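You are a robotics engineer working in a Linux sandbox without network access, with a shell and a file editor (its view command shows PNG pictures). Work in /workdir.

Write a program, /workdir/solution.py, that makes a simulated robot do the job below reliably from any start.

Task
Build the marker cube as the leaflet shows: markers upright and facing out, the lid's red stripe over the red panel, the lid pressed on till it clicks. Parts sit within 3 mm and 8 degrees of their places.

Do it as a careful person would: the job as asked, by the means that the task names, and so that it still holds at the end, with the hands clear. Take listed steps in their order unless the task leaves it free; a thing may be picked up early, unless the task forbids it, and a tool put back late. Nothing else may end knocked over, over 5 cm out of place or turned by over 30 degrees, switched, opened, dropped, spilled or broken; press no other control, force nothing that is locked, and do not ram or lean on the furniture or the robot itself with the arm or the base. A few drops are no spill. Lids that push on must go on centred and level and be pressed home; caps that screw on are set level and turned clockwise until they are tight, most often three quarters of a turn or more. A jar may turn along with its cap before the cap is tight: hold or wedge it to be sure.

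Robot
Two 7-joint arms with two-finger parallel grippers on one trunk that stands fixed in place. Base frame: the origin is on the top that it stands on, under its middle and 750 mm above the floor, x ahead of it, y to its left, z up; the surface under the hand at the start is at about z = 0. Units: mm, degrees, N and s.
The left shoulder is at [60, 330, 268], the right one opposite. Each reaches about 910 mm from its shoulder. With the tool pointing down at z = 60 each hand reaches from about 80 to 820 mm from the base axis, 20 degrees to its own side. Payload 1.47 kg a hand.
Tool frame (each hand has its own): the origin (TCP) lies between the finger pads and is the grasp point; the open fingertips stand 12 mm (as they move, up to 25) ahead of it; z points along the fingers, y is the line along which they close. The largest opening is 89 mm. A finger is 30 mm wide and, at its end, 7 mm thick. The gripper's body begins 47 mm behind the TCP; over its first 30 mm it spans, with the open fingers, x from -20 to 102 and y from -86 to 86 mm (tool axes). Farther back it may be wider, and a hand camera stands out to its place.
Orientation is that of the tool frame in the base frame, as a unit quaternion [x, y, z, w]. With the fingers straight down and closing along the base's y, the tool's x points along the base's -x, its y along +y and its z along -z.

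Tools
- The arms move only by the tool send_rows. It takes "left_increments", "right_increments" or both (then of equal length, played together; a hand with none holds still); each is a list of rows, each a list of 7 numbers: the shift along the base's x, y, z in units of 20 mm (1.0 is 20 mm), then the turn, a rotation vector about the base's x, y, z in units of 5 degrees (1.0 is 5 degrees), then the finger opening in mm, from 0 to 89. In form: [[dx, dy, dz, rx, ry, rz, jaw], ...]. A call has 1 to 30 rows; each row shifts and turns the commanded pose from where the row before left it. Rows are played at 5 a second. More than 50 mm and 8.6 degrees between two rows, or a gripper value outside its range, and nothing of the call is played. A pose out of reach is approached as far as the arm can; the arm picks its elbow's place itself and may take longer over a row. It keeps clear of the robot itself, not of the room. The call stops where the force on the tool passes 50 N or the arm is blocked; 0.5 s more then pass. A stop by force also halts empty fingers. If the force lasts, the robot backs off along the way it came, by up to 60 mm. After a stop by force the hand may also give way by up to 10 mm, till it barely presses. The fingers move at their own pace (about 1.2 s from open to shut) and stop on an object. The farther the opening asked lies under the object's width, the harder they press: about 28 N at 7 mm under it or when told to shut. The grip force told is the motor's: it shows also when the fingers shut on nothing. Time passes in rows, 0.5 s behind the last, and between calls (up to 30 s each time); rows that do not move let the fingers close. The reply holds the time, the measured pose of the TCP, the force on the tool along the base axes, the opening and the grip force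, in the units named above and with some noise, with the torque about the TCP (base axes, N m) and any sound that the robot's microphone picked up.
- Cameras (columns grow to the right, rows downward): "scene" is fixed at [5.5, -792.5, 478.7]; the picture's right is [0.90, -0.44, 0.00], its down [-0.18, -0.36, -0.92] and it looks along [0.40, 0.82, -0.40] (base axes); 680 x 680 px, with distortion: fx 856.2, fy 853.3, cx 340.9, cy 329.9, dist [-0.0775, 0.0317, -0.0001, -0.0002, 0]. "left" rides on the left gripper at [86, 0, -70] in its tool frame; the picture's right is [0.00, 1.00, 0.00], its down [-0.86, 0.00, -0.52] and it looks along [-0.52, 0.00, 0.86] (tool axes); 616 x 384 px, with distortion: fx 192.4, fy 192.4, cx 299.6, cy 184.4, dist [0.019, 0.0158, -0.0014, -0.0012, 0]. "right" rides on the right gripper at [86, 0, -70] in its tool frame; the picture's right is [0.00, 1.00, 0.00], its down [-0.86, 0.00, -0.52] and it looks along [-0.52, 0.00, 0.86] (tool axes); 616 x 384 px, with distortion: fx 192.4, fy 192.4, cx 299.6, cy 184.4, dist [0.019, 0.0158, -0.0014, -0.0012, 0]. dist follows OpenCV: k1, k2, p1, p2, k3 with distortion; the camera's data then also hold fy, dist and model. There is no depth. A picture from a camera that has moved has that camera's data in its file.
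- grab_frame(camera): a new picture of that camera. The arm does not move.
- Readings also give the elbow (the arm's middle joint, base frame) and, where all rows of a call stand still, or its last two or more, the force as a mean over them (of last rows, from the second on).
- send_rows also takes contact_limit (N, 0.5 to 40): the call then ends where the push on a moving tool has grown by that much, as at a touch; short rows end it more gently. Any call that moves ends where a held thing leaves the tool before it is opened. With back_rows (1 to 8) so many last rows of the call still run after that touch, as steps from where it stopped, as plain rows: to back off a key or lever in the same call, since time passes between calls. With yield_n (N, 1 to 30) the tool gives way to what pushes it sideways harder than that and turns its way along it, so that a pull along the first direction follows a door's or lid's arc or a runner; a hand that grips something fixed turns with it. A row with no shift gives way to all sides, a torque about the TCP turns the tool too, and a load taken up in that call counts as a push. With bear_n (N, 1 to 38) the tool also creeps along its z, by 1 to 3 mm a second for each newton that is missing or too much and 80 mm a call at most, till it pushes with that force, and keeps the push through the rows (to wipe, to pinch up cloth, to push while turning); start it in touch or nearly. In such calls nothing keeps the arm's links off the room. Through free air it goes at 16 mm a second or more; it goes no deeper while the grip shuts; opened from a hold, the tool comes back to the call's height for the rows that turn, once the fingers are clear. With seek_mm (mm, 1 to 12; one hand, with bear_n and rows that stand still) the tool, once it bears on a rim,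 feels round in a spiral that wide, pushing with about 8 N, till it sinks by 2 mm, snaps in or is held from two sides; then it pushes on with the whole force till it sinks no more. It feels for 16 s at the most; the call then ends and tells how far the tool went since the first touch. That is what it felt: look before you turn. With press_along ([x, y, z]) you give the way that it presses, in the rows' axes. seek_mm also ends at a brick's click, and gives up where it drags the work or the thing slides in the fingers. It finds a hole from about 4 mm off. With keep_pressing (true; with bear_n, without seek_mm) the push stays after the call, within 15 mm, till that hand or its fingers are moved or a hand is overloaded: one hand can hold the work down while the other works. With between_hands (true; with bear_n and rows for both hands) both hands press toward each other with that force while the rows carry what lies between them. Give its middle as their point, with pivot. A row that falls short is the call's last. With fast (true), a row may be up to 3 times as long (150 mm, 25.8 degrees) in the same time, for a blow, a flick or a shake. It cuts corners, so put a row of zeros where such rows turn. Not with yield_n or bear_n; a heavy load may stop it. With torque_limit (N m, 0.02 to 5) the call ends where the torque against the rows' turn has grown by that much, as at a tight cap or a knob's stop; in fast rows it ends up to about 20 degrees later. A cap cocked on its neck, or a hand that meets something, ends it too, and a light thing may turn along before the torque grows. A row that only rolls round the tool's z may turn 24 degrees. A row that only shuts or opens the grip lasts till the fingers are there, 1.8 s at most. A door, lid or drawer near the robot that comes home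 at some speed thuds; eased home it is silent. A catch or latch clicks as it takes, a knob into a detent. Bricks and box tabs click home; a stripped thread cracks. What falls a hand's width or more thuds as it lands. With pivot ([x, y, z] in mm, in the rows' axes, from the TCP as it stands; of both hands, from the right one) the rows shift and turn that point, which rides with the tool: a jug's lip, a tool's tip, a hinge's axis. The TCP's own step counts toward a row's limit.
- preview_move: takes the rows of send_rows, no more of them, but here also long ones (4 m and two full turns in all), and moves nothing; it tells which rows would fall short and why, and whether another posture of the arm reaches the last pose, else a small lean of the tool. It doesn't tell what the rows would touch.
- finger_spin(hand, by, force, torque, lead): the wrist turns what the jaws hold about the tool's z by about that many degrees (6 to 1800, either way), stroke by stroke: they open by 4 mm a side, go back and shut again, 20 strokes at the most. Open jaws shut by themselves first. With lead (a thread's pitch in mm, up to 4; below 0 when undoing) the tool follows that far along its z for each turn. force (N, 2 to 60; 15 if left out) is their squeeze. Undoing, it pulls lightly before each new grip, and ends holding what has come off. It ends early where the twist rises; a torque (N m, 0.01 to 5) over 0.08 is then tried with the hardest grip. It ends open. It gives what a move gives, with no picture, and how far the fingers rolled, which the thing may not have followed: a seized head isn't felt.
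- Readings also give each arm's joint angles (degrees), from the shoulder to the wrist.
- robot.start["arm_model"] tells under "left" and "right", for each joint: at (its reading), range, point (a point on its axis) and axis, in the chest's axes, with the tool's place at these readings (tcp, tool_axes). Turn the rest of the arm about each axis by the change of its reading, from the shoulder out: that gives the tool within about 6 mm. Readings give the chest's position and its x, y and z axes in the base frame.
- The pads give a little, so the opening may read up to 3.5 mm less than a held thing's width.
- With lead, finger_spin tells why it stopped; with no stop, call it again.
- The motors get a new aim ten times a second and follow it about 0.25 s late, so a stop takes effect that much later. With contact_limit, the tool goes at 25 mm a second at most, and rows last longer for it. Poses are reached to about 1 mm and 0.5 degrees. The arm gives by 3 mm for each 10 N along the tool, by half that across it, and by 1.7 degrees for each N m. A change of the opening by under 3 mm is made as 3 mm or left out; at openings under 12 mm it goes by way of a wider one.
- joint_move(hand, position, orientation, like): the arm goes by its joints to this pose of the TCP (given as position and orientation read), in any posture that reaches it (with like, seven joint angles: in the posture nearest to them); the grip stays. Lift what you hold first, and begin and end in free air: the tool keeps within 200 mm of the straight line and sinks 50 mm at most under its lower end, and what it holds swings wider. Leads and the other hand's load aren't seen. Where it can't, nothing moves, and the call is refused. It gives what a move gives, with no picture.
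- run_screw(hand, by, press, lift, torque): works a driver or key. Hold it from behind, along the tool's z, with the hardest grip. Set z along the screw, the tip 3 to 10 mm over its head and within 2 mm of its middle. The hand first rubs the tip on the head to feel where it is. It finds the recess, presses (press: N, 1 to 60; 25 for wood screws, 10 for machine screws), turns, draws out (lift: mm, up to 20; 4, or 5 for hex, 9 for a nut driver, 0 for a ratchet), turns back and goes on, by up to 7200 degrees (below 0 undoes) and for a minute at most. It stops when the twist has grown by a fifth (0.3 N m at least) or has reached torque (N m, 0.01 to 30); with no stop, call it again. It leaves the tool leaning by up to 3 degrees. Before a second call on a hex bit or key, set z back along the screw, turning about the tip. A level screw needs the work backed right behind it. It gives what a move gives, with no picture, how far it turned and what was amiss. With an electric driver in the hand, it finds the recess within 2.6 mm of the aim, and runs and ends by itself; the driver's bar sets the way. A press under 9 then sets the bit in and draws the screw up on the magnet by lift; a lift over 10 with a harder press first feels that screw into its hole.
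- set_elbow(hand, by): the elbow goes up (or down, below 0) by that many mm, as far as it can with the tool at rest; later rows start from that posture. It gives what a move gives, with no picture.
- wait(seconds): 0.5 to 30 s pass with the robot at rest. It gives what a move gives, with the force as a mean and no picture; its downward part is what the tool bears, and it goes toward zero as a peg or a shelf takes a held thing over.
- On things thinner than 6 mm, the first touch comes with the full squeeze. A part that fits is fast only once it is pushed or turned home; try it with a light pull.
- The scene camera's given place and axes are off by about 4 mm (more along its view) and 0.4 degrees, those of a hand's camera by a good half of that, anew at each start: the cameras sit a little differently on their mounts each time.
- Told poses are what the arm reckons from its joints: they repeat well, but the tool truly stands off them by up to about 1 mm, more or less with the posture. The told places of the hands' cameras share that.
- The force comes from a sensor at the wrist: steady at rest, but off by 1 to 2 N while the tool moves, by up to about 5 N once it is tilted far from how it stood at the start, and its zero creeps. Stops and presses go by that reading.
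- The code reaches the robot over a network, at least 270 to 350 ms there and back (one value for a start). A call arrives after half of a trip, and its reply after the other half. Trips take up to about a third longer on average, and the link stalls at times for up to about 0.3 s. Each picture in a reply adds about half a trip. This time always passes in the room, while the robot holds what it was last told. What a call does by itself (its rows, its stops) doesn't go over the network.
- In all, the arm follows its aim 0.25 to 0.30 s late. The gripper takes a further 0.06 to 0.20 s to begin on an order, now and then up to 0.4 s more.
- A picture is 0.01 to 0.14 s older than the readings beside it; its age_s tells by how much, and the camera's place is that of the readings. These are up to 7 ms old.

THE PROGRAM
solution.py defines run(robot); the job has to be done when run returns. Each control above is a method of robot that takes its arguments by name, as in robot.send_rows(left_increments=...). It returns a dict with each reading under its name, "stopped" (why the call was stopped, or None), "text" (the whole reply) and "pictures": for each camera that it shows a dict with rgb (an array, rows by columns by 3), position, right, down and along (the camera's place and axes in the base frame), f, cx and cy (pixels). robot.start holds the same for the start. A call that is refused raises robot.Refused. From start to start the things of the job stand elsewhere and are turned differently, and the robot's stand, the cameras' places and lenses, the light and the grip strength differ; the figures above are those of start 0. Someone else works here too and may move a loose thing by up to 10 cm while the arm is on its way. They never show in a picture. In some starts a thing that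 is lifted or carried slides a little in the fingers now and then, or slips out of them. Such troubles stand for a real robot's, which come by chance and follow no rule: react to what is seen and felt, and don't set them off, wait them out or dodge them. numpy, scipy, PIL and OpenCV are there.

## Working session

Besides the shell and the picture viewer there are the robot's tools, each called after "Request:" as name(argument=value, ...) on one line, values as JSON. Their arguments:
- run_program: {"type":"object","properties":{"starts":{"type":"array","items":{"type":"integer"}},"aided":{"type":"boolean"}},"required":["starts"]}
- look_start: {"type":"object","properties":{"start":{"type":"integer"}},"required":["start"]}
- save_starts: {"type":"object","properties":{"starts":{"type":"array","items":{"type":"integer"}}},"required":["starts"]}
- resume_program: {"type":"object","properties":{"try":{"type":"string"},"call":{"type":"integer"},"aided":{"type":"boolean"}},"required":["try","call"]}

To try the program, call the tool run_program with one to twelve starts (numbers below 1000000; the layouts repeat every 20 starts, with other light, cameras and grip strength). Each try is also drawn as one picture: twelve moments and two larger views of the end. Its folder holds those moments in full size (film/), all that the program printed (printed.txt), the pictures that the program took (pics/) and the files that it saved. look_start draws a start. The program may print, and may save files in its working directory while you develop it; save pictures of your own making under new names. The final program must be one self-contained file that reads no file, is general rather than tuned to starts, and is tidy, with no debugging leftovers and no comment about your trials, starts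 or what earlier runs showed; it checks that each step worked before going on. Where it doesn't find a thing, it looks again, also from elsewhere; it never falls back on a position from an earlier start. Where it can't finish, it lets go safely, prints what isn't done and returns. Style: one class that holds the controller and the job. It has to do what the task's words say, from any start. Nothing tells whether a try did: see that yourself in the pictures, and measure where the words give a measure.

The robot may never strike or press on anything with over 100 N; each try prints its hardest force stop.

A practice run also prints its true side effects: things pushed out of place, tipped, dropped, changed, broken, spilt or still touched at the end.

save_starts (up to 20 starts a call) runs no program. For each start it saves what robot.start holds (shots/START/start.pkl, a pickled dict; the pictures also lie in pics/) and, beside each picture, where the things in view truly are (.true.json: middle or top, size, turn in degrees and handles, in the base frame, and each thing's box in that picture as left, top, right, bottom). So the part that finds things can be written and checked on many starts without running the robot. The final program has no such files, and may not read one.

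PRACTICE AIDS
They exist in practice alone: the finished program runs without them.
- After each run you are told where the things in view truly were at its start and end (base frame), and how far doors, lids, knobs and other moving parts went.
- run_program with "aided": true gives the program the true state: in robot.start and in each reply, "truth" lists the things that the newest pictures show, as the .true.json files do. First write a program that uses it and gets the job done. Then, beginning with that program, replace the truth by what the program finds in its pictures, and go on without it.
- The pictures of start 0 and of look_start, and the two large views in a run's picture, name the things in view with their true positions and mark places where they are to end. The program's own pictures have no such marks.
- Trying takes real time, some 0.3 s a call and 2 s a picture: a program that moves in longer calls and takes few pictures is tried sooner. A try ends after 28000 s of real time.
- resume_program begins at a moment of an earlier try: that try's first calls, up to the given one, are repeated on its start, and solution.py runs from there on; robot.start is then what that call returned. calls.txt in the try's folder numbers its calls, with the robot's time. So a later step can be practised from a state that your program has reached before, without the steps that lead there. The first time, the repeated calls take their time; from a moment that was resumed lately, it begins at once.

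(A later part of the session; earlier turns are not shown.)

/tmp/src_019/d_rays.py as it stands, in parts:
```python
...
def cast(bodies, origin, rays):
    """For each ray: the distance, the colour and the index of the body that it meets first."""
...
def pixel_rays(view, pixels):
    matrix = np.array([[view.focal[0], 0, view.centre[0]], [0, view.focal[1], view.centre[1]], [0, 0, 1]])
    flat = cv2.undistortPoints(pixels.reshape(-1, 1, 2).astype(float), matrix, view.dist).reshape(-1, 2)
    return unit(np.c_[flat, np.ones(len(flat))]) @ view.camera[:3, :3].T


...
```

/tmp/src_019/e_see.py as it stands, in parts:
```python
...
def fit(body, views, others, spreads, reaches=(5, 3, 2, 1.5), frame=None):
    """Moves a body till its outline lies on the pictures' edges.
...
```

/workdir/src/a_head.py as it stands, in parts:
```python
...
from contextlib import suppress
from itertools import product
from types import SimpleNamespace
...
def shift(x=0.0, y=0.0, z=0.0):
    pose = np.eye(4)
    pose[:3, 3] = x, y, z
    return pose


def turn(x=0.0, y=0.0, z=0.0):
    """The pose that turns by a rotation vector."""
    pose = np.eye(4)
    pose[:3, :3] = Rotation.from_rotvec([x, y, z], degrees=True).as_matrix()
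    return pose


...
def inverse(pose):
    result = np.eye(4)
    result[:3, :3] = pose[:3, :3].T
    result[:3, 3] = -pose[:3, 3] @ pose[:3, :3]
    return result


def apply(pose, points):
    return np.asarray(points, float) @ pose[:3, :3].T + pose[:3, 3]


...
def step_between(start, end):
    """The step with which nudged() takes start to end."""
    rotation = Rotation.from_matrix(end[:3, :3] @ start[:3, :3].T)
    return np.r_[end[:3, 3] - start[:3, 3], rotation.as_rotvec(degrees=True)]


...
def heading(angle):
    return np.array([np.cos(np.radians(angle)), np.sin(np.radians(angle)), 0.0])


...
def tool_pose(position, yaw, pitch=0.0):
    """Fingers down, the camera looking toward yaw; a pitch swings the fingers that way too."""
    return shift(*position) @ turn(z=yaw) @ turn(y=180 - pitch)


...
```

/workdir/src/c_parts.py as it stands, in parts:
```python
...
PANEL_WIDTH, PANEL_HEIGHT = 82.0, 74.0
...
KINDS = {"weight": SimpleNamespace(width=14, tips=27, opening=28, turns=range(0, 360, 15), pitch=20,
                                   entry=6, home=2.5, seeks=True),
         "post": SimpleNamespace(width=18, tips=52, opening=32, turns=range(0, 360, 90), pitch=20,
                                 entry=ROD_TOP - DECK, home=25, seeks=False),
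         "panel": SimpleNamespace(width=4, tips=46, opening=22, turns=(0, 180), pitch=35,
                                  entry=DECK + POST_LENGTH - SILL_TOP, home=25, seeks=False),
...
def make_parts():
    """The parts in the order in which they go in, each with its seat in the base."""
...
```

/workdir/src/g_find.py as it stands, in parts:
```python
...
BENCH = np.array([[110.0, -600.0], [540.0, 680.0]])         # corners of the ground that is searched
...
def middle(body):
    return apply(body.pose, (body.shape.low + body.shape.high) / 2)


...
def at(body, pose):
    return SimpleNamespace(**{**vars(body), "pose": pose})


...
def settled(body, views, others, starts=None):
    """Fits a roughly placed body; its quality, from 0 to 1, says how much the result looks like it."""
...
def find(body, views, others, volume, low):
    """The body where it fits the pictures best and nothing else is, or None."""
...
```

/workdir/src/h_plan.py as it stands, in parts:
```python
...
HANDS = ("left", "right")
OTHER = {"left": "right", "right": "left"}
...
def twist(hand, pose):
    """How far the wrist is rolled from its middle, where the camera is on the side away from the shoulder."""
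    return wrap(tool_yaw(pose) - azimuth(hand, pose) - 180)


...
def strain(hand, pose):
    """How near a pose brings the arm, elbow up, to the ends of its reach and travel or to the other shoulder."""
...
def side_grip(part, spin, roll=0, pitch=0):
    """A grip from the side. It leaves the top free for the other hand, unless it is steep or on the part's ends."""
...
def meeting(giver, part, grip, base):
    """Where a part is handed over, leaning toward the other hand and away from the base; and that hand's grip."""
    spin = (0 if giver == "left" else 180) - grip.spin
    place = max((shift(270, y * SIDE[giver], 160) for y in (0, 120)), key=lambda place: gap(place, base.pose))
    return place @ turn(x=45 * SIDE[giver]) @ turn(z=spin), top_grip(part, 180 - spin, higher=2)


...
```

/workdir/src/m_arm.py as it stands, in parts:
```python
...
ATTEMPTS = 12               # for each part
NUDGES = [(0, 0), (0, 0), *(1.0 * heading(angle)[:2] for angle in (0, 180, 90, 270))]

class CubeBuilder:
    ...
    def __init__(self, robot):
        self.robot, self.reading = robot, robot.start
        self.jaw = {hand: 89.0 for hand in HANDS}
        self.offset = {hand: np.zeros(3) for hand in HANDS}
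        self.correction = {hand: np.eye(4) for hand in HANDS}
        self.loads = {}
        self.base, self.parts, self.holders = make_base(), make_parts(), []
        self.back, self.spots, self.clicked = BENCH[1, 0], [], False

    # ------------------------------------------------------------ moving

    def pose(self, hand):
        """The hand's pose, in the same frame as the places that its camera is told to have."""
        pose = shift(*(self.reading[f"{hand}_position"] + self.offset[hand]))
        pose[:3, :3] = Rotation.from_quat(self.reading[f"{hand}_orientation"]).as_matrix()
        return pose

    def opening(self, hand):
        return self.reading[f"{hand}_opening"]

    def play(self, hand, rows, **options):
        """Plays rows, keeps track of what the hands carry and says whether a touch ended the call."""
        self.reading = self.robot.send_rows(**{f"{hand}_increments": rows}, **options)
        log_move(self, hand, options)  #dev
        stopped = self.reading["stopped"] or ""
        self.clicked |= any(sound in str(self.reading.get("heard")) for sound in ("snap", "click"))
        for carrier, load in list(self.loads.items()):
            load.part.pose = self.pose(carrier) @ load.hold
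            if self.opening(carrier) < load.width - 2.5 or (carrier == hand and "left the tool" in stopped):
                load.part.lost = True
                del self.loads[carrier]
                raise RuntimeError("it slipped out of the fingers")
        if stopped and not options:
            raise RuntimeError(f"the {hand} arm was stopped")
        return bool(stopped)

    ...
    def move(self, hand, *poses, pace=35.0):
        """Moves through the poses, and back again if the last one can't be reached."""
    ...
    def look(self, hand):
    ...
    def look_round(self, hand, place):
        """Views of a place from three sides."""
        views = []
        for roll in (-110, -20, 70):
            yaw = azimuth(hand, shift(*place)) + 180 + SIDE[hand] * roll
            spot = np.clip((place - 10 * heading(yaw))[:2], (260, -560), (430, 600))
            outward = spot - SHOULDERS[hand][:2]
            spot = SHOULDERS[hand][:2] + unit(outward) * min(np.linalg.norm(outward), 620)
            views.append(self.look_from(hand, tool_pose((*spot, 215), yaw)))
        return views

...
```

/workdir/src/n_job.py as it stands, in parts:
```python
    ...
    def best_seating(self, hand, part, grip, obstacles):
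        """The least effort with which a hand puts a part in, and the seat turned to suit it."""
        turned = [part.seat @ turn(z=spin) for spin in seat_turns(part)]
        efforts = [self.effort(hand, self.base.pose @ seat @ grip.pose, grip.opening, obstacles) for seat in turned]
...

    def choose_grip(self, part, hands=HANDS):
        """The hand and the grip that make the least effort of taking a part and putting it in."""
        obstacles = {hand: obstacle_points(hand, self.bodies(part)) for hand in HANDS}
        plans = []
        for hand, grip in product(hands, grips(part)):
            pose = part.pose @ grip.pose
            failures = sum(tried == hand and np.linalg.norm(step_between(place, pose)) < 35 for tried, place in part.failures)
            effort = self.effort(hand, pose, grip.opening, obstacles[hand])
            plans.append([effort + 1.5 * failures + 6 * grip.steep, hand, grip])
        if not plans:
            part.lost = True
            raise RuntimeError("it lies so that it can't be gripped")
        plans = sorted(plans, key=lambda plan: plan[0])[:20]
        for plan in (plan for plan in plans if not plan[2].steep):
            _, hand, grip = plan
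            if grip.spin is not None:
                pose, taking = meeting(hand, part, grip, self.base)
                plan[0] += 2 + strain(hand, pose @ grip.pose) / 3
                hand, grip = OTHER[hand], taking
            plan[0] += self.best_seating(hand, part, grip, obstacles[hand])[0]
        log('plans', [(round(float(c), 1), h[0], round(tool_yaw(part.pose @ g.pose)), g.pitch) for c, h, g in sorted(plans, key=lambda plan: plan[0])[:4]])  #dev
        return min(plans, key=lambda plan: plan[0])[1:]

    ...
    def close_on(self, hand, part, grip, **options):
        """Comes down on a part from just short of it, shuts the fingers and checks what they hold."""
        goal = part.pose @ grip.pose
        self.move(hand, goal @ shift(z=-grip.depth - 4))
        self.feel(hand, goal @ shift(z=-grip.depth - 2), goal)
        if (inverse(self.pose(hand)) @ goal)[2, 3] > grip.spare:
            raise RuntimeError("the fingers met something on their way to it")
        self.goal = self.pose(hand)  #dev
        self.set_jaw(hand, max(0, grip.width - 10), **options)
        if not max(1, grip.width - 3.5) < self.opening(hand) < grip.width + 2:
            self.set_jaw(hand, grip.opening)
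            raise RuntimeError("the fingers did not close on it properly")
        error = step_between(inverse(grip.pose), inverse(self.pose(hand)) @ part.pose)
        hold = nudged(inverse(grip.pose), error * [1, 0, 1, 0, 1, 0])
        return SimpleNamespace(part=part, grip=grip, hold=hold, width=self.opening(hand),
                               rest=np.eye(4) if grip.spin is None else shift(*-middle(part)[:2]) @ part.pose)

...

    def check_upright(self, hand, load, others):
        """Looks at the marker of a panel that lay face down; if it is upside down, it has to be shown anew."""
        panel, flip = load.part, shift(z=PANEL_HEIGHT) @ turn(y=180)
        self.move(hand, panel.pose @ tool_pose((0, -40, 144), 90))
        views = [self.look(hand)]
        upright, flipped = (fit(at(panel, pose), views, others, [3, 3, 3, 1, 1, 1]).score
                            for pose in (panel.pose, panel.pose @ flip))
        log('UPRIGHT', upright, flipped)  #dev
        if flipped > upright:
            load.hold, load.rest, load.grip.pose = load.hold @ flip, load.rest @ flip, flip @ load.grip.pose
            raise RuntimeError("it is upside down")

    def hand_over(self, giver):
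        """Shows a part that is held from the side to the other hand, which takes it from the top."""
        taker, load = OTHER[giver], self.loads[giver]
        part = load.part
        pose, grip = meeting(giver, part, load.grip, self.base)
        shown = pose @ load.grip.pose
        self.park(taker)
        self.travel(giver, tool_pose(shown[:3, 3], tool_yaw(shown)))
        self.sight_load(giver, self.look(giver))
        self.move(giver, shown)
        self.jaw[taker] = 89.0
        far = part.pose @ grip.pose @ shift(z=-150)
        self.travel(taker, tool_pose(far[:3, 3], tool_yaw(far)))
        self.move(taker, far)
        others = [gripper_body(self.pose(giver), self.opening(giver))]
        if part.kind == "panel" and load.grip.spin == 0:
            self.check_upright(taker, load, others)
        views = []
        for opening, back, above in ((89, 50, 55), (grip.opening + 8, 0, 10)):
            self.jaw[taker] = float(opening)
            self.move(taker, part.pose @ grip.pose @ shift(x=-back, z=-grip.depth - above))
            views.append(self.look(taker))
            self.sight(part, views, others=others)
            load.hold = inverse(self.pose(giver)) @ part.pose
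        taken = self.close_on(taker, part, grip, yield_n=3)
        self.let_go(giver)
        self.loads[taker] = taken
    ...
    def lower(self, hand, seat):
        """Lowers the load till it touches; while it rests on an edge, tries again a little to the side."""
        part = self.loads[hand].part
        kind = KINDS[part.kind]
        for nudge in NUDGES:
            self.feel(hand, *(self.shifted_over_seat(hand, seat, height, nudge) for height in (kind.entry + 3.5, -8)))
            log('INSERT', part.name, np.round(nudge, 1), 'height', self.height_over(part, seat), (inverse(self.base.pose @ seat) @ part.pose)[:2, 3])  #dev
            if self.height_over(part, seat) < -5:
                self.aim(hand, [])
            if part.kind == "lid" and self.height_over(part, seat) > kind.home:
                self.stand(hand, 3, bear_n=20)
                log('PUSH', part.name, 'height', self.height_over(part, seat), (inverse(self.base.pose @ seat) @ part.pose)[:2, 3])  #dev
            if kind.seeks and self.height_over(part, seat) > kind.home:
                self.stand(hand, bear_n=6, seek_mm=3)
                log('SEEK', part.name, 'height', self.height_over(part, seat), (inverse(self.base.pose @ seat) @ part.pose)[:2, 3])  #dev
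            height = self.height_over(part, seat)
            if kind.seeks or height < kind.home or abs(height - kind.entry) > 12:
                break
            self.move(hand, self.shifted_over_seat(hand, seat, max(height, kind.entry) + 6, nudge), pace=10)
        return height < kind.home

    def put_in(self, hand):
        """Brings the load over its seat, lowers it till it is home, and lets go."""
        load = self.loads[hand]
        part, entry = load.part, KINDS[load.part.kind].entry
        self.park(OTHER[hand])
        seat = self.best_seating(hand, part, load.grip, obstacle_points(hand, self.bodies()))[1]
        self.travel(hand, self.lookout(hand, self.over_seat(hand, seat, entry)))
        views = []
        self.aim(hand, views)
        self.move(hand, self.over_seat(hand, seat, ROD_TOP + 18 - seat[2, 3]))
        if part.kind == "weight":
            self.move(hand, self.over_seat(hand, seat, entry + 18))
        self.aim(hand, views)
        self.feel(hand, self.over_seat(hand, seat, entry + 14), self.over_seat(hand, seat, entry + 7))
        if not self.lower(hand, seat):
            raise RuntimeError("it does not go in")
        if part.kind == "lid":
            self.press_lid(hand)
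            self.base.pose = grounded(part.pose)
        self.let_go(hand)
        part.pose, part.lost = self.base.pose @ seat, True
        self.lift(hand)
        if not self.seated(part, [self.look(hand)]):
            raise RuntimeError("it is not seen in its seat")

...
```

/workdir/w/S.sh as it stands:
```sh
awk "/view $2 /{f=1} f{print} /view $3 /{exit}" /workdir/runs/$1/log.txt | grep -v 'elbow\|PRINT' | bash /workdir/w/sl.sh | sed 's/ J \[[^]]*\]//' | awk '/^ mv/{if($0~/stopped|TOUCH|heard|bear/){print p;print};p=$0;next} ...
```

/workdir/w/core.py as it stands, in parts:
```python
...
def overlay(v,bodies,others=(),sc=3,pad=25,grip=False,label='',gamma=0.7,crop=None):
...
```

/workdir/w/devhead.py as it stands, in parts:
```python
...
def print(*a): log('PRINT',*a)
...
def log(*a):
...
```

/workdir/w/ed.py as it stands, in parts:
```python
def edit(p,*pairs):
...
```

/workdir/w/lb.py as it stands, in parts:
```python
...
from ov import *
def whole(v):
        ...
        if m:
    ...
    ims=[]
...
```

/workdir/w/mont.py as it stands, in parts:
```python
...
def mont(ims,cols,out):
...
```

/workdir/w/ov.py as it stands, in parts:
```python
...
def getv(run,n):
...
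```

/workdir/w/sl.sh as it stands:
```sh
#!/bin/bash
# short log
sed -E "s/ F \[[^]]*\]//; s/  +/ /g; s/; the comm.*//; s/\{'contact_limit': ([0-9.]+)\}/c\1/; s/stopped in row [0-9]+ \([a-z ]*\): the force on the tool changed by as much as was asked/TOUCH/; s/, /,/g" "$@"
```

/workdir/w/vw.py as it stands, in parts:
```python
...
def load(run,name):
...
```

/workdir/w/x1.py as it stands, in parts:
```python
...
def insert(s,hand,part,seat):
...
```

```bash
cd /workdir/w; python lv.py 021_start285 3 1.1 110,0,510,260 93 94 95; cp /tmp/a.png /tmp/b.png; python lv.py 021_start297 3 1.1 110,0,510,260 82 83 84;  cp /tmp/a.png /tmp/c.png; python lv.py 021_start297 3 1.1 110,0,510,260 179 180 181; python -c "
import cv2,numpy as np
cv2.imwrite('/tmp/a.png',np.vstack([cv2.imread('/tmp/%s.png'%k) for k in 'bca']))"; bash S.sh 021_start295 77 86 | head -60
```

```text
sight blue panel (290.13 -236.47 13.24 y-34.5 t84.6) moved [-0. 0.2 0.7 0.1 -0.2 -0.1] q 0.83 0.98 724
TROUBLE ASIDE blue panel s-20/180
 mv359 r t661 [167.3 -95.5 61.3] y-45 e [ 0. 0.1 0.1 0.1 0. -0.1] o 81.5 21.8 
 mv360 r t664 [168.5 -94.5 22.1] y-44 e [ 1.2 1.1 5.9 0.2 -0. 0. ] o 81.5 21.8 c6 TOUCH
==== blue panel
plans [(5.5,'l',-224,'s0/0'),(6.7,'r',-135,'s0/270'),(6.7,'l',45,'s0/90'),(6.9,'r',-44,'s-20/180')]
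room blue panel 47.65
plans [(5.5,'l',-224,'s0/0'),(6.7,'r',-135,'s0/270'),(6.7,'l',45,'s0/90'),(6.9,'r',-44,'s-20/180')]
sight blue panel (191.89 -122.97 1.65 y45.4 t90.0) moved [-1.5 -2.2 -2.4 -0.8 -6.9 0.1] q 0.84 0.99 386
plans [(5.2,'l',-225,'s0/0'),(6.4,'l',45,'s0/90'),(7.0,'l',-45,'s0/180'),(7.4,'l',45,'s20/90')]
sight blue panel (191.75 -123.01 2.20 y45.4 t90.0) moved [-0.1 -0. 0.5 0. -0. -0. ] q 0.83 0.98 776
load [ 0.07 0.35 2.21 -0.07 -0. 0.02] slide 0 0.84 0.84 0.98 340
sight blue panel (269.57 119.75 158.06 y-178.9 t45.4) moved [-0.3 1.3 -0.1 0.2 -0. 0.6] q 0.96 1.0 58
sight blue panel (263.77 123.72 152.83 y-179.9 t44.8) moved [-5.7 4. -5.2 -0.6 -0.4 -1. ] q 0.87 0.94 140
load [ 0.26 -0.47 3.33 0.2 -0.12 -0.07] slide 3 0.73 0.07 0.95 76
sight base (324.25 53.96 -0.03 y27.7 t0.0) moved [ 0.3 0.3 0. 0. 0. -0.1] q 0.82 0.97 772
load [ 0.26 -0.5 3.31 0.23 -0.11 -0.07] slide 0 0.6 0.6 0.63 19
sight base (324.11 53.78 -0.19 y27.7 t0.0) moved [-0.1 -0.2 -0.2 -0. 0. -0. ] q 0.78 0.95 1493
 mv416 r t768 [364.7 75.8 176.9] y-242 e [ 0.5 0.4 -0.3 -0.3 0. -0.1] o 4.0 21.8 c6 
 mv417 r t770 [364.2 77.8 167.4] y-242 e [-0. 2.1 81.2 0.5 -0.3 0.2] o 4.0 21.8 c6 TOUCH
INSERT blue panel [0 0] height 73.21 [ 2.27 -1.62]
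 mv418 r t772 [363.9 72.5 174.7] y-242 e [ 0.1 -2.5 -1.5 -0.3 0. -0. ] o 4.0 21.4 
 mv419 r t774 [363.1 77.8 166.6] y-242 e [-0.7 2.4 80.4 0.5 -0.1 0.1] o 4.0 22.0 c6 TOUCH
INSERT blue panel [0 0] height 72.41 [ 2.94 -0.91]
 mv420 r t775 [364.8 72.4 176. ] y-242 e [ 1.1 -2.4 -0.2 -0.6 0.4 -0. ] o 4.0 21.3 
 mv421 r t777 [363.1 78.7 165.6] y-242 e [-0.6 2.3 79.4 0.2 -0.3 0.1] o 4.0 22.0 c6 TOUCH
INSERT blue panel [1. 0.] height 71.41 [ 3.37 -1.02]
 mv422 r t778 [363.9 73.9 175.7] y-242 e [ 0.6 -2.2 -0.5 -0.1 0.1 -0. ] o 4.0 21.4 
 mv423 r t780 [363.9 75. 169.1] y-242 e [-0.4 0.5 82.9 0. 0. 0. ] o 4.0 21.9 c6 TOUCH
INSERT blue panel [-1. 0.] height 74.91 [-0.36 0.13]
 mv424 r t781 [364.7 74.4 175.8] y-242 e [ 0.4 -0.1 -0.4 0. 0. 0. ] o 4.0 21.9 
 mv425 r t783 [362.2 76.1 166.4] y-242 e [-0.8 1.2 80.2 0.1 -0.1 0. ] o 4.0 22.2 c6 TOUCH
INSERT blue panel [0. 1.] height 72.21 [1.48 0.99]
 mv426 r t784 [362.8 72.9 175.6] y-242 e [-0.1 -1.9 -0.6 -0.1 0.1 -0.2] o 4.0 21.7 
 mv427 r t786 [364.2 77.9 165.5] y-242 e [-0.5 2.1 79.3 0.5 -0.3 0.4] o 4.0 21.2 c6 TOUCH
INSERT blue panel [-0. -1.] height 71.32 [ 2.47 -2.14]
TROUBLE blue panel it does not go in
==== blue panel
load [ 0.29 -0.12 3.3 -0.03 -0.1 -0.04] slide 0 0.56 0.56 0.8 84
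sight base (324.62 53.42 -0.26 y27.3 t0.0) moved [ 0.5 -0.4 -0.1 -0. -0. -0.4] q 0.82 0.96 772
```

View /tmp/a.png

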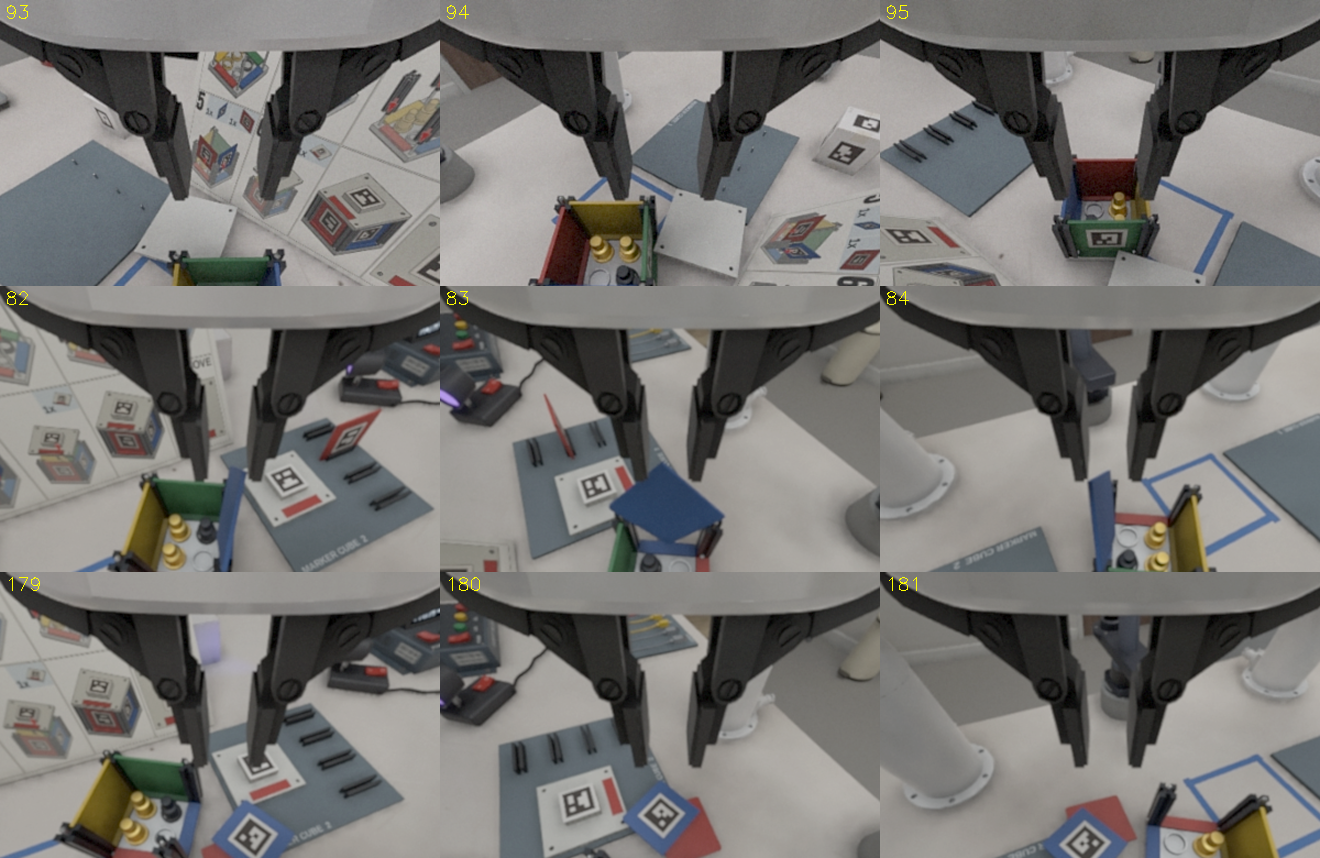

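```bash
cd /workdir/w; cat > /tmp/t.py <<'E'
import sys; sys.path.insert(0,'/workdir/w')
from ov import *
ims=[]
P=lambda n:[p for k,p,m in getv('021_start295',n)[0].d['bodies'] if k=='blue panel'][0]
for n in (81,82):
    v=getv('021_start295',n)[0]; print([(t['centre'],t['yaw'],t['tilt']) for t in v.d['truth'] if 'blue' in t['name']], middle(at(make_parts()[9],P(n))))
    b=at(make_parts()[9],P(81))
    ims.append(overlay(v,[b],sc=4,crop=(240,110,370,260),label=str(n)))
v,l,b=getv('021_start295',83); ims.append(overlay(v,l,sc=4,crop=(240,110,370,260))); print([(t['centre'],t['yaw'],t['tilt']) for t in v.d['truth'] if 'blue' in t['name']], middle(l[0]))
mont(ims,4,'/tmp/a.png')
E
python /tmp/t.py
```

```text
[([270.0, 94.0, 183.0], -180.0, 45)] [270.14  92.2  184.24]
[([270.0, 93.0, 183.0], -180.0, 45)] [269.99  93.43 184.05]
[([337.0, 127.0, 160.0], 118.0, 1)] [334.27 133.12 154.49]
```

View /tmp/a.png

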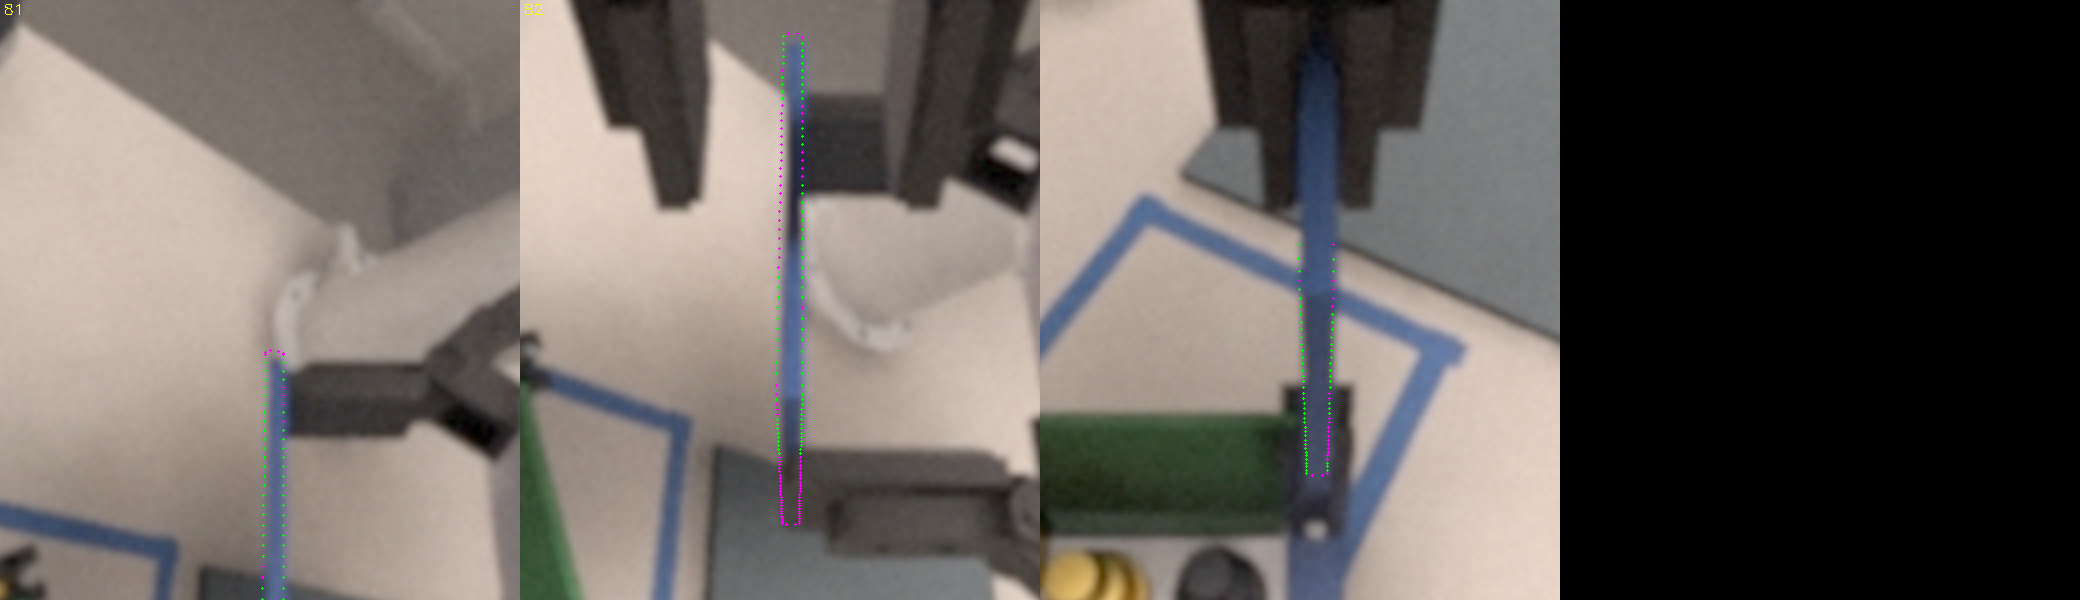

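```bash
cd /workdir; cat > w/slips.py <<'E'
import sys,glob,re
for d in sorted(sum((glob.glob(f'/workdir/runs/{a}*') for a in sys.argv[1:]),[])):
    L=[l for l in open(d+'/log.txt').read().split('\n') if not l.startswith(('PRINT','  view'))]
    for i,l in enumerate(L):
        if l.startswith('TROUBLE') and 'slipped' in l and not any(x.startswith('DROP') for x in L[i-3:i]):
            mv=[x for x in L[:i] if x.startswith('  mv')]
            m=re.match(r'  mv(\d+) (\w) t(\d+) \[([^\]]*)\]',mv[-1]); t=int(m.group(3))
            # grip time
            for x in mv[-2::-1]:
                k=re.match(r'  mv(\d+) (\w) t(\d+) \[([^\]]*)\].* o (\S+) (\S+)',x)
                if k.group(2)==m.group(2):
                    if float(k.group(6))<5: break
                    g=k
            nxt=next((x for x in L[i:i+60] if x.startswith('spot') and "'" in x),'')
            print(d[-12:],l[8:22].split(' it')[0],'dt',t-int(g.group(3)),'at',[round(float(v)) for v in m.group(4).split()],'from',[round(float(v)) for v in g.group(4).split()],'->',re.sub(r'\.\d+','',nxt[nxt.find("'")+1:nxt.rfind("'")]))
E
python w/slips.py 018 019 020 021
```

```text
018_start223 brass weight i dt 25 at [300, 189, 173] from [271, -36, 197] -> (365 57 10 y101 t90)
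018_start227 brass weight i dt 2 at [251, 251, 80] from [251, 252, 60] -> (252 251 7 y0 t0)
018_start229 brass weight i dt 9 at [282, 150, 179] from [377, 385, 29] -> (285 168 0 y-4 t0)
018_start233 brass weight i dt -40 at [440, 370, 88] from [377, 385, 29] -> (441 369 0 y-6 t0)
018_start233 steel weight i dt 1 at [222, 187, 50] from [222, 187, 31] -> (221 202 10 y4 t90)
018_start233 steel weight i dt 7 at [238, 81, 167] from [223, 189, 31] -> (138 77 10 y109 t90)
019_start242 brass weight i dt 14 at [381, -69, 80] from [437, 236, 60] -> (326 284 7 y-3 t0)
019_start242 corner post dt 8 at [296, 157, 186] from [411, 363, 36] -> (276 227 17 y35 t90)
019_start242 red panel dt 3 at [382, -151, 148] from [383, -152, 21] -> (387 -108 1 y177 t82)
019_start246 red panel dt 64 at [227, 185, 201] from [267, -53, 208] -> 
019_start246 red panel dt 36 at [394, 128, 193] from [320, -258, 78] -> (321 122 14 y-147 t2)
019_start246 lid dt 161 at [317, 391, 267] from [316, -74, 41] -> (318 158 0 y123 t0)
019_start246 lid dt 83 at [311, 308, 220] from [261, 383, 40] -> (318 157 0 y124 t0)
019_start251 brass weight i dt 4 at [286, 412, 180] from [286, 413, 59] -> (280 404 7 y-2 t0)
019_start251 corner post dt 5 at [321, 178, 205] from [393, 391, 85] -> (332 209 7 y40 t0)
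021_start281 yellow panel i dt 4 at [315, -358, 198] from [315, -358, 78] -> (283 -431 7 y-125 t90)
021_start282 corner post dt 8 at [420, 56, 204] from [376, 311, 84] -> (412 91 -0 y-3 t0)
021_start282 lid dt 3 at [332, -224, 160] from [332, -224, 40] -> (332 -221 8 y83 t0)
021_start290 lid dt 6 at [385, -94, 167] from [390, -115, 40] -> (388 -116 7 y-167 t6)
021_start295 corner post dt 6 at [312, 172, 206] from [400, 424, 85] -> (311 174 -0 y29 t0)
021_start295 blue panel dt 6 at [301, -207, 198] from [259, -308, 79] -> (290 -236 12 y-34 t84)
021_start296 corner post dt 6 at [382, 332, 204] from [399, 424, 84] -> (282 338 16 y34 t90)
021_start296 red panel dt 4 at [386, -218, 156] from [387, -218, 36] -> (338 -231 10 y-45 t70)
```

```bash
cd /workdir/w; cat > /tmp/t.py <<'E'
import sys; sys.path.insert(0,'/workdir/w')
from ov import *
from lb import whole
import re
R={}
for run in ['020_start%d'%s for s in (260,263,264,268,269,272,273,274)]:
    L=open(f'/workdir/runs/{run}/log.txt').read().split('\n'); seq=[]; n=0
    for l in L:
        if l.startswith('  view'): n=int(l.split()[1])
        if l.startswith('sight base'): seq.append(n)
    for a,b in zip(seq,seq[1:]):
        if b!=a+1: continue
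        va,la,_=getv(run,a); vb,lb_,bodies=getv(run,b)
        if not la: continue
        for v,l in ((va,lb_),(vb,lb_)):
            hold=inverse(vb.d['tool'])@lb_[0].pose
            v.loads=[at(lb_[0],v.d['tool']@hold)]
            rows,cols=np.mgrid[2:384:4,2:616:4]
            v.hidden=cv2.resize((cast([v.gripper,*v.loads],v.camera[:3,3],pixel_rays(v,np.stack([cols,rows],-1)))[2]>=0).reshape(rows.shape).astype(np.float32),(616,384))
        base=whole(va)
        two=settled(base,[va,vb],[]); one=settled(base,[vb],[])
        kind=la[0].name.split()[-1]; seat=apply(inverse(two.pose),lb_[0].pose[:3,3]); seat[2]=20 if kind=='weight' else 95
        d=(apply(one.pose,seat)-apply(two.pose,seat))[:2]; p=(apply(base.pose,seat)-apply(two.pose,seat))[:2]
        R.setdefault(kind,[]).append((np.linalg.norm(d),np.linalg.norm(p),abs(step_between(one.pose,two.pose)[5]),one.quality,two.quality,one.seen))
for k,r in R.items():
    r=np.array(r); print(k,len(r),'mean',r.mean(0),'max',r.max(0),'min',r.min(0)[3:])
E
time python /tmp/t.py
```

```text
weight 24 mean [  0.25   0.65   0.05   0.75   0.83 440.5 ] max [  0.57   1.64   0.16   0.85   0.89 546.  ] min [  0.61   0.77 347.  ]
post 32 mean [  0.24   0.41   0.07   0.82   0.84 505.66] max [  1.1    1.31   0.41   0.9    0.9  664.  ] min [  0.72   0.76 374.  ]
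panel 33 mean [  0.21   0.6    0.07   0.75   0.77 678.24] max [  0.77   1.57   0.17   0.83   0.82 779.  ] min [  0.69   0.71 594.  ]
lid 8 mean [  0.55   0.51   0.24   0.69   0.65 350.  ] max [  2.11   1.97   0.59   0.79   0.73 403.  ] min [  0.51   0.6  290.  ]
real	3m43.463s
user	3m40.692s
sys	0m0.426s
```

```bash
cd /workdir/w; grep -A9 "mv436 " ../runs/021_start282/log.txt | bash sl.sh | cut -c1-220; grep -A3 "^--438" ../runs/021_start282/texts.txt | cut -c1-300; grep "INSERT lid\|PUSH\|SEEK" ../runs/021*/log.txt | cut -c17-; grep -B12 "ASIDE" ../runs/021_start296/log.txt | grep "plans\|ASIDE" | bash sl.sh; grep -h "stopped" ../runs/02[01]*/log.txt | grep -v "as much as was asked" | sed 's/.*\] //' | cut -c1-150 | sed 's/row [0-9]*//' | sort | uniq -c
```

```text
 mv436 r t790 [ 332.9 -223.3 59.9] y-97 e [ 0.4 0.5 -0.1 0. 0. 0. ] o 48.1 26.3 J [23,-14,-1,164,-1,30,-61] 
 mv437 r t791 [ 332.4 -223.5 160.4] y-97 e [-0.5 -0.2 0.7 0.1 -0.3 0. ] o 44.1 1.5 J [23,-31,-1,157,-1,54,-61] ('heard','thud')
PRINT lid: it slipped out of the fingers
TROUBLE lid it slipped out of the fingers
==== lid
 mv438 r t792 [ 332.7 -223.6 161.2] y-95 e [ 6.7 -8.3 -53.7 0.1 -0.3 -46.7] o 38.0 0.0 J [23,-31,-2,157,-1,54,-62] stopped in row 1 (right hand): the held thing left the tool
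PRINT lid: the right arm was stopped
TROUBLE lid the right arm was stopped
==== lid
 mv439 r t794 [ 325.6 -214.8 215. ] y-48 e [-0.4 0.5 0.1 0. -0.3 0.2] o 38.0 0.1 J [34,-37,-9,151,-6,65,-103] 
--438 send_rows
right joints allow a turn about the tool's z of: [280.0, -170.0]
stopped in row 1 (right hand): the held thing left the tool; the commanded pose is now the measured one
--439 send_rows
t281/log.txt:SEEK steel weight height -1.49 [-0.51  0.24]
t281/log.txt:INSERT lid [0 0] height 0.87 [-0.22  0.15]
t282/log.txt:INSERT lid [0 0] height 6.15 [-0.17 -0.69]
t282/log.txt:PUSH lid height 6.05 [ 0.   -0.93]
t282/log.txt:SEEK lid height 0.98 [-2.92 -0.93]
t286/log.txt:INSERT lid [0 0] height 0.66 [-0.09 -0.26]
t287/log.txt:INSERT lid [0 0] height 6.55 [ 0.98 -0.45]
t287/log.txt:PUSH lid height -0.24 [ 0.17 -0.11]
t290/log.txt:INSERT lid [0 0] height 1.68 [ 0.42 -0.29]
t291/log.txt:INSERT lid [0 0] height 5.13 [ 0.17 -0.35]
t291/log.txt:PUSH lid height -0.67 [-0.13 -0.34]
t295/log.txt:SEEK brass weight height -0.23 [-0.52  0.77]
t295/log.txt:SEEK steel weight height -1.18 [-2.7  -2.74]
t295/log.txt:INSERT lid [0 0] height 0.83 [0.11 0.18]
t296/log.txt:INSERT lid [0 0] height 0.4 [-0.07  0.16]
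t297/log.txt:SEEK brass weight height -0.98 [-1.27 -1.76]
t297/log.txt:INSERT lid [0 0] height 5.59 [-0.22 -0.49]
t297/log.txt:PUSH lid height -0.61 [ 0.35 -0.75]
plans [(7.5,'r',-181,'s35/0'),(9.7,'r',-181,'s20/0'),(22.6,'r',89,35),(26.4,'r',89,20)]
TROUBLE ASIDE green panel s35/0
plans [(6.9,'r',-136,'s-20/180'),(7.9,'r',-136,'s-35/180'),(8.7,'r',-226,'s-20/270'),(9.2,'r',-136,'s0/180')]
TROUBLE ASIDE red panel s-20/180
plans [(6.6,'r',-76,'s-20/180'),(7.2,'r',-76,'s0/180'),(7.3,'r',-76,'s-35/180'),(7.5,'r',-166,'s-20/270')]
TROUBLE ASIDE red panel s-20/180
      1  stopped in  (left hand): the held thing left the tool; the commanded pose is now the measured one
      2  stopped in  (left hand): the held thing left the tool; the commanded pose is now the measured one ('heard', 'thud')
      2  stopped in  (right hand): the held thing left the tool; the commanded pose is now the measured one
      3  stopped in  (right hand): the held thing left the tool; the commanded pose is now the measured one ('heard', 'thud')
      1 PRINT lid: the right arm was stopped
      1 TROUBLE lid the right arm was stopped
      4 {'bear_n': 6, 'seek_mm': 3} stopped in  (left hand): it sank and bears again, or is held from two sides; the commanded pose is now the measured o
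```

```bash
cd /workdir/w; cat > /tmp/e4.py <<'E'
from ed import edit
edit('n_job.py',
('plans.append([effort + 1.5 * failures + 6 * grip.steep, hand, grip])','plans.append([effort + 1.5 * failures + 5 * grip.steep, hand, grip])'),
(('        for plan in (plan for plan in plans if not plan[2].steep):',"        log('plans'"),'''        onward = [None if grip.steep else self.onward_effort(hand, part, grip, obstacles) for _, hand, grip in plans]
        least = min((effort for effort in onward if effort is not None), default=0)
        for plan, effort in zip(plans, onward):
            plan[0] += least if effort is None else effort
'''),
('''    def choose_grip(self''','''    def onward_effort(self, hand, part, grip, obstacles):
        """The effort of putting a gripped part in, with the handing over that it may need."""
        if grip.spin is None:
            return self.best_seating(hand, part, grip, obstacles[hand])[0]
        pose, taking = meeting(hand, part, grip, self.base)
        return 2 + strain(hand, pose @ grip.pose) / 3 + self.onward_effort(OTHER[hand], part, taking, obstacles)

    def choose_grip(self'''),
(('    def check_upright','    def hand_over'),'''    def look_at_face(self, hand, load, others):
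        """A view of the free face of a panel that is shown; one that is upside down has to be shown anew."""
        panel, flip = load.part, shift(z=PANEL_HEIGHT) @ turn(y=180)
        self.move(hand, panel.pose @ turn(z=load.grip.spin) @ tool_pose((0, -40, 144), 90))
        view = self.look(hand)
        upright, flipped = (fit(at(panel, pose), [view], others, [3, 3, 3, 1, 1, 1]).score
                            for pose in (panel.pose, panel.pose @ flip))
        log('UPRIGHT', load.grip.spin, upright, flipped)  #dev
        if load.grip.spin == 0 and flipped > upright:
            load.hold, load.rest, load.grip.pose = load.hold @ flip, load.rest @ flip, flip @ load.grip.pose
            raise RuntimeError("it is upside down")
        return view

'''),
('''        if part.kind == "panel" and load.grip.spin == 0:
            self.check_upright(taker, load, others)
        views = []
''','''        views = [self.look_at_face(taker, load, others)] if part.kind == "panel" else []
'''),
('width=self.opening(hand),\n','width=self.opening(hand), misses=0,\n'),
('''        part = self.loads[hand].part
        kind = KINDS[part.kind]
        for nudge in NUDGES:
''','''        load = self.loads[hand]
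        part, kind = load.part, KINDS[load.part.kind]
        for nudge in NUDGES * (1 + load.misses % 3):
'''),
('''        if not self.lower(hand, seat):
''','''        if not self.lower(hand, seat):
            load.misses += 1
'''),
)
edit('m_arm.py',
('NUDGES = [(0, 0), (0, 0), *(1.0 * heading(angle)[:2] for angle in (0, 180, 90, 270))]','NUDGES = np.array([(0, 0), (0, 0), (1, 0), (-1, 0), (0, 1), (0, -1)])'),
('        if stopped and not options:','        if stopped and not options and "left the tool" not in stopped:'),
('''        """Views of a place from three sides."""
        views = []
        for roll in (-110, -20, 70):''','''        """Views of a place from three sides, which differ from one search to the next."""
        views = []
        for roll in np.array([-110, -20, 70]) + next(self.variations):'''),
('''        self.back, self.spots, self.clicked = BENCH[1, 0], [], False
''','''        self.back, self.spots, self.clicked = BENCH[1, 0], [], False
        self.variations = cycle((0, 20, -20))
'''),
)
edit('a_head.py',('from itertools import product','from itertools import cycle, product'))
E
PYTHONPATH=. python /tmp/e4.py; python build.py full; cat > /tmp/t.py <<'E'
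import sys; sys.path.insert(0,'/workdir/w')
from core import *
p=make_parts()[9]
for giver in HANDS:
  for by in (-100,150):
    for spin in (0,180):
        g=side_grip(p,spin); pose,t=meeting(giver,p,g,SimpleNamespace(pose=shift(330,by)))
        v=pose@turn(z=spin)@tool_pose((0,-40,144),90); k=OTHER[giver]
        print(giver,spin,pose[:3,3],'view',v[:3,3],'strain %.1f'%strain(k,v),'tw %.0f'%twist(k,v),'grasp %.1f'%strain(k,pose@t.pose),'tw %.0f'%twist(k,pose@t.pose))
E
python /tmp/t.py; grep -B3 -A3 UPRIGHT ../runs/021_start296/log.txt | grep -v view| bash sl.sh | cut -c1-140 | head -14
```

```text
1559 lines
left 0 [270. 120. 160.] view [270.   -10.11 233.54] strain 0.7 tw -147 grasp 0.4 tw -62
left 180 [270. 120. 160.] view [270.   -10.11 233.54] strain 0.7 tw -147 grasp 0.4 tw -62
left 0 [270.   0. 160.] view [ 270.   -130.11  233.54] strain 0.6 tw -134 grasp 0.3 tw -53
left 180 [270.   0. 160.] view [ 270.   -130.11  233.54] strain 0.6 tw -134 grasp 0.3 tw -53
right 0 [270.   0. 160.] view [270.   130.11 233.54] strain 0.6 tw 134 grasp 0.3 tw 53
right 180 [270.   0. 160.] view [270.   130.11 233.54] strain 0.6 tw 134 grasp 0.3 tw 53
right 0 [ 270. -120.  160.] view [270.    10.11 233.54] strain 0.7 tw 147 grasp 0.4 tw 62
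right 180 [ 270. -120.  160.] view [270.    10.11 233.54] strain 0.7 tw 147 grasp 0.4 tw 62
 mv450 l t822 [271.1 36.3 314.8] y-180 e [ 1. 0.3 0.4 0.2 0. -0.3] o 88.4 0.0 J [29,-46,6,153,51,56,10] 
 mv451 l t826 [270. 8.7 230.6] y-90 e [-0.1 -0.1 0.2 0. 0.1 0. ] o 88.4 0.1 J [21,-38,22,159,72,48,84] 
UPRIGHT 0.88 1.0
PRINT green panel: it is upside down
TROUBLE green panel it is upside down
 mv453 l t828 [269.6 57.7 280.4] y-90 e [-0.5 -0.5 0.3 -0.1 -0.1 0.2] o 88.4 0.1 J [17,-50,12,159,59,61,91] 
--
 mv471 l t866 [268.8 38. 316.5] y-180 e [ 0.5 -0.7 0.5 0.1 0.1 -0.1] o 88.4 0.1 J [46,-48,-6,156,39,47,20] 
 mv472 l t869 [268.4 12. 231.4] y-90 e [-0.4 0.5 -0.7 -0. 0.1 0.3] o 88.4 0.1 J [38,-37,8,161,65,38,89] 
UPRIGHT 1.0 0.88
 mv474 l t873 [218.9 -9. 269.2] y-181 e [ 0.1 -0.5 0.7 -0.1 -0.4 -0.1] o 88.4 0.0 J [53,-46,5,162,53,33,19] 
sight green panel (271.52 -116.76 159.48 y-179.7 t45.3) moved [ 1.4 1. -0.1 -0.2 -0. 0.2] q 0.96 1.0 71
```

```bash
cd /workdir; ls; ls src w; wc -l src/*; cat w/build.py
```

```text
pics
runs
shots
solution.py
src
start0
w
src:
a_head.py
b_shapes.py
c_parts.py
d_rays.py
e_see.py
f_grip.py
g_find.py
h_plan.py
m_arm.py
n_job.py

w:
S.sh
__pycache__
a.png
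build.py
c1.py
c2.py
c3.py
c4.py
c5.py
cmap.py
core.py
cstat.py
devhead.py
dims.py
drop.py
e1.py
e2.py
e3.py
e4.py
ed.py
exlib.py
f1.py
f2.py
f3.py
fb.py
full.py
lb.py
le.py
lv.py
mont.py
ov.py
p1.py
rect.py
scenes0.png
scenes1.png
scenes2.png
scenes3.png
sl.sh
slips.py
sum.py
t1.py
tl.py
truth.py
vw.py
x1.py
x2.py
x3.py
x4.py
x5.py
x6.py
x7.py
x8.py
   97 src/a_head.py
   65 src/b_shapes.py
  101 src/c_parts.py
   85 src/d_rays.py
  206 src/e_see.py
   21 src/f_grip.py
  198 src/g_find.py
  147 src/h_plan.py
  280 src/m_arm.py
  320 src/n_job.py
 1520 total
import glob,sys,re
src=''.join(open(f).read().rstrip('\n')+'\n\n' for f in sorted(glob.glob('/workdir/src/[a-z]_*.py')))
src=re.sub(r'\n+(\n(?:def |class |# -----))',r'\n\n\1',src)
src=re.sub(r'(# -{64} .*)\n+(def |class )',r'\1\n\n\2',src)
if sys.argv[1]=='final':
    src=''.join(l for l in src.splitlines(True) if not l.rstrip().endswith('#dev')).rstrip('\n')+'\n'
else:
    src+='\n'+open('/workdir/w/devhead.py').read()+'\n'+open(f'/workdir/w/{sys.argv[1]}.py').read()
open('/workdir/solution.py','w').write(src); compile(src,'s','exec'); print(len(src.splitlines()),'lines')
```

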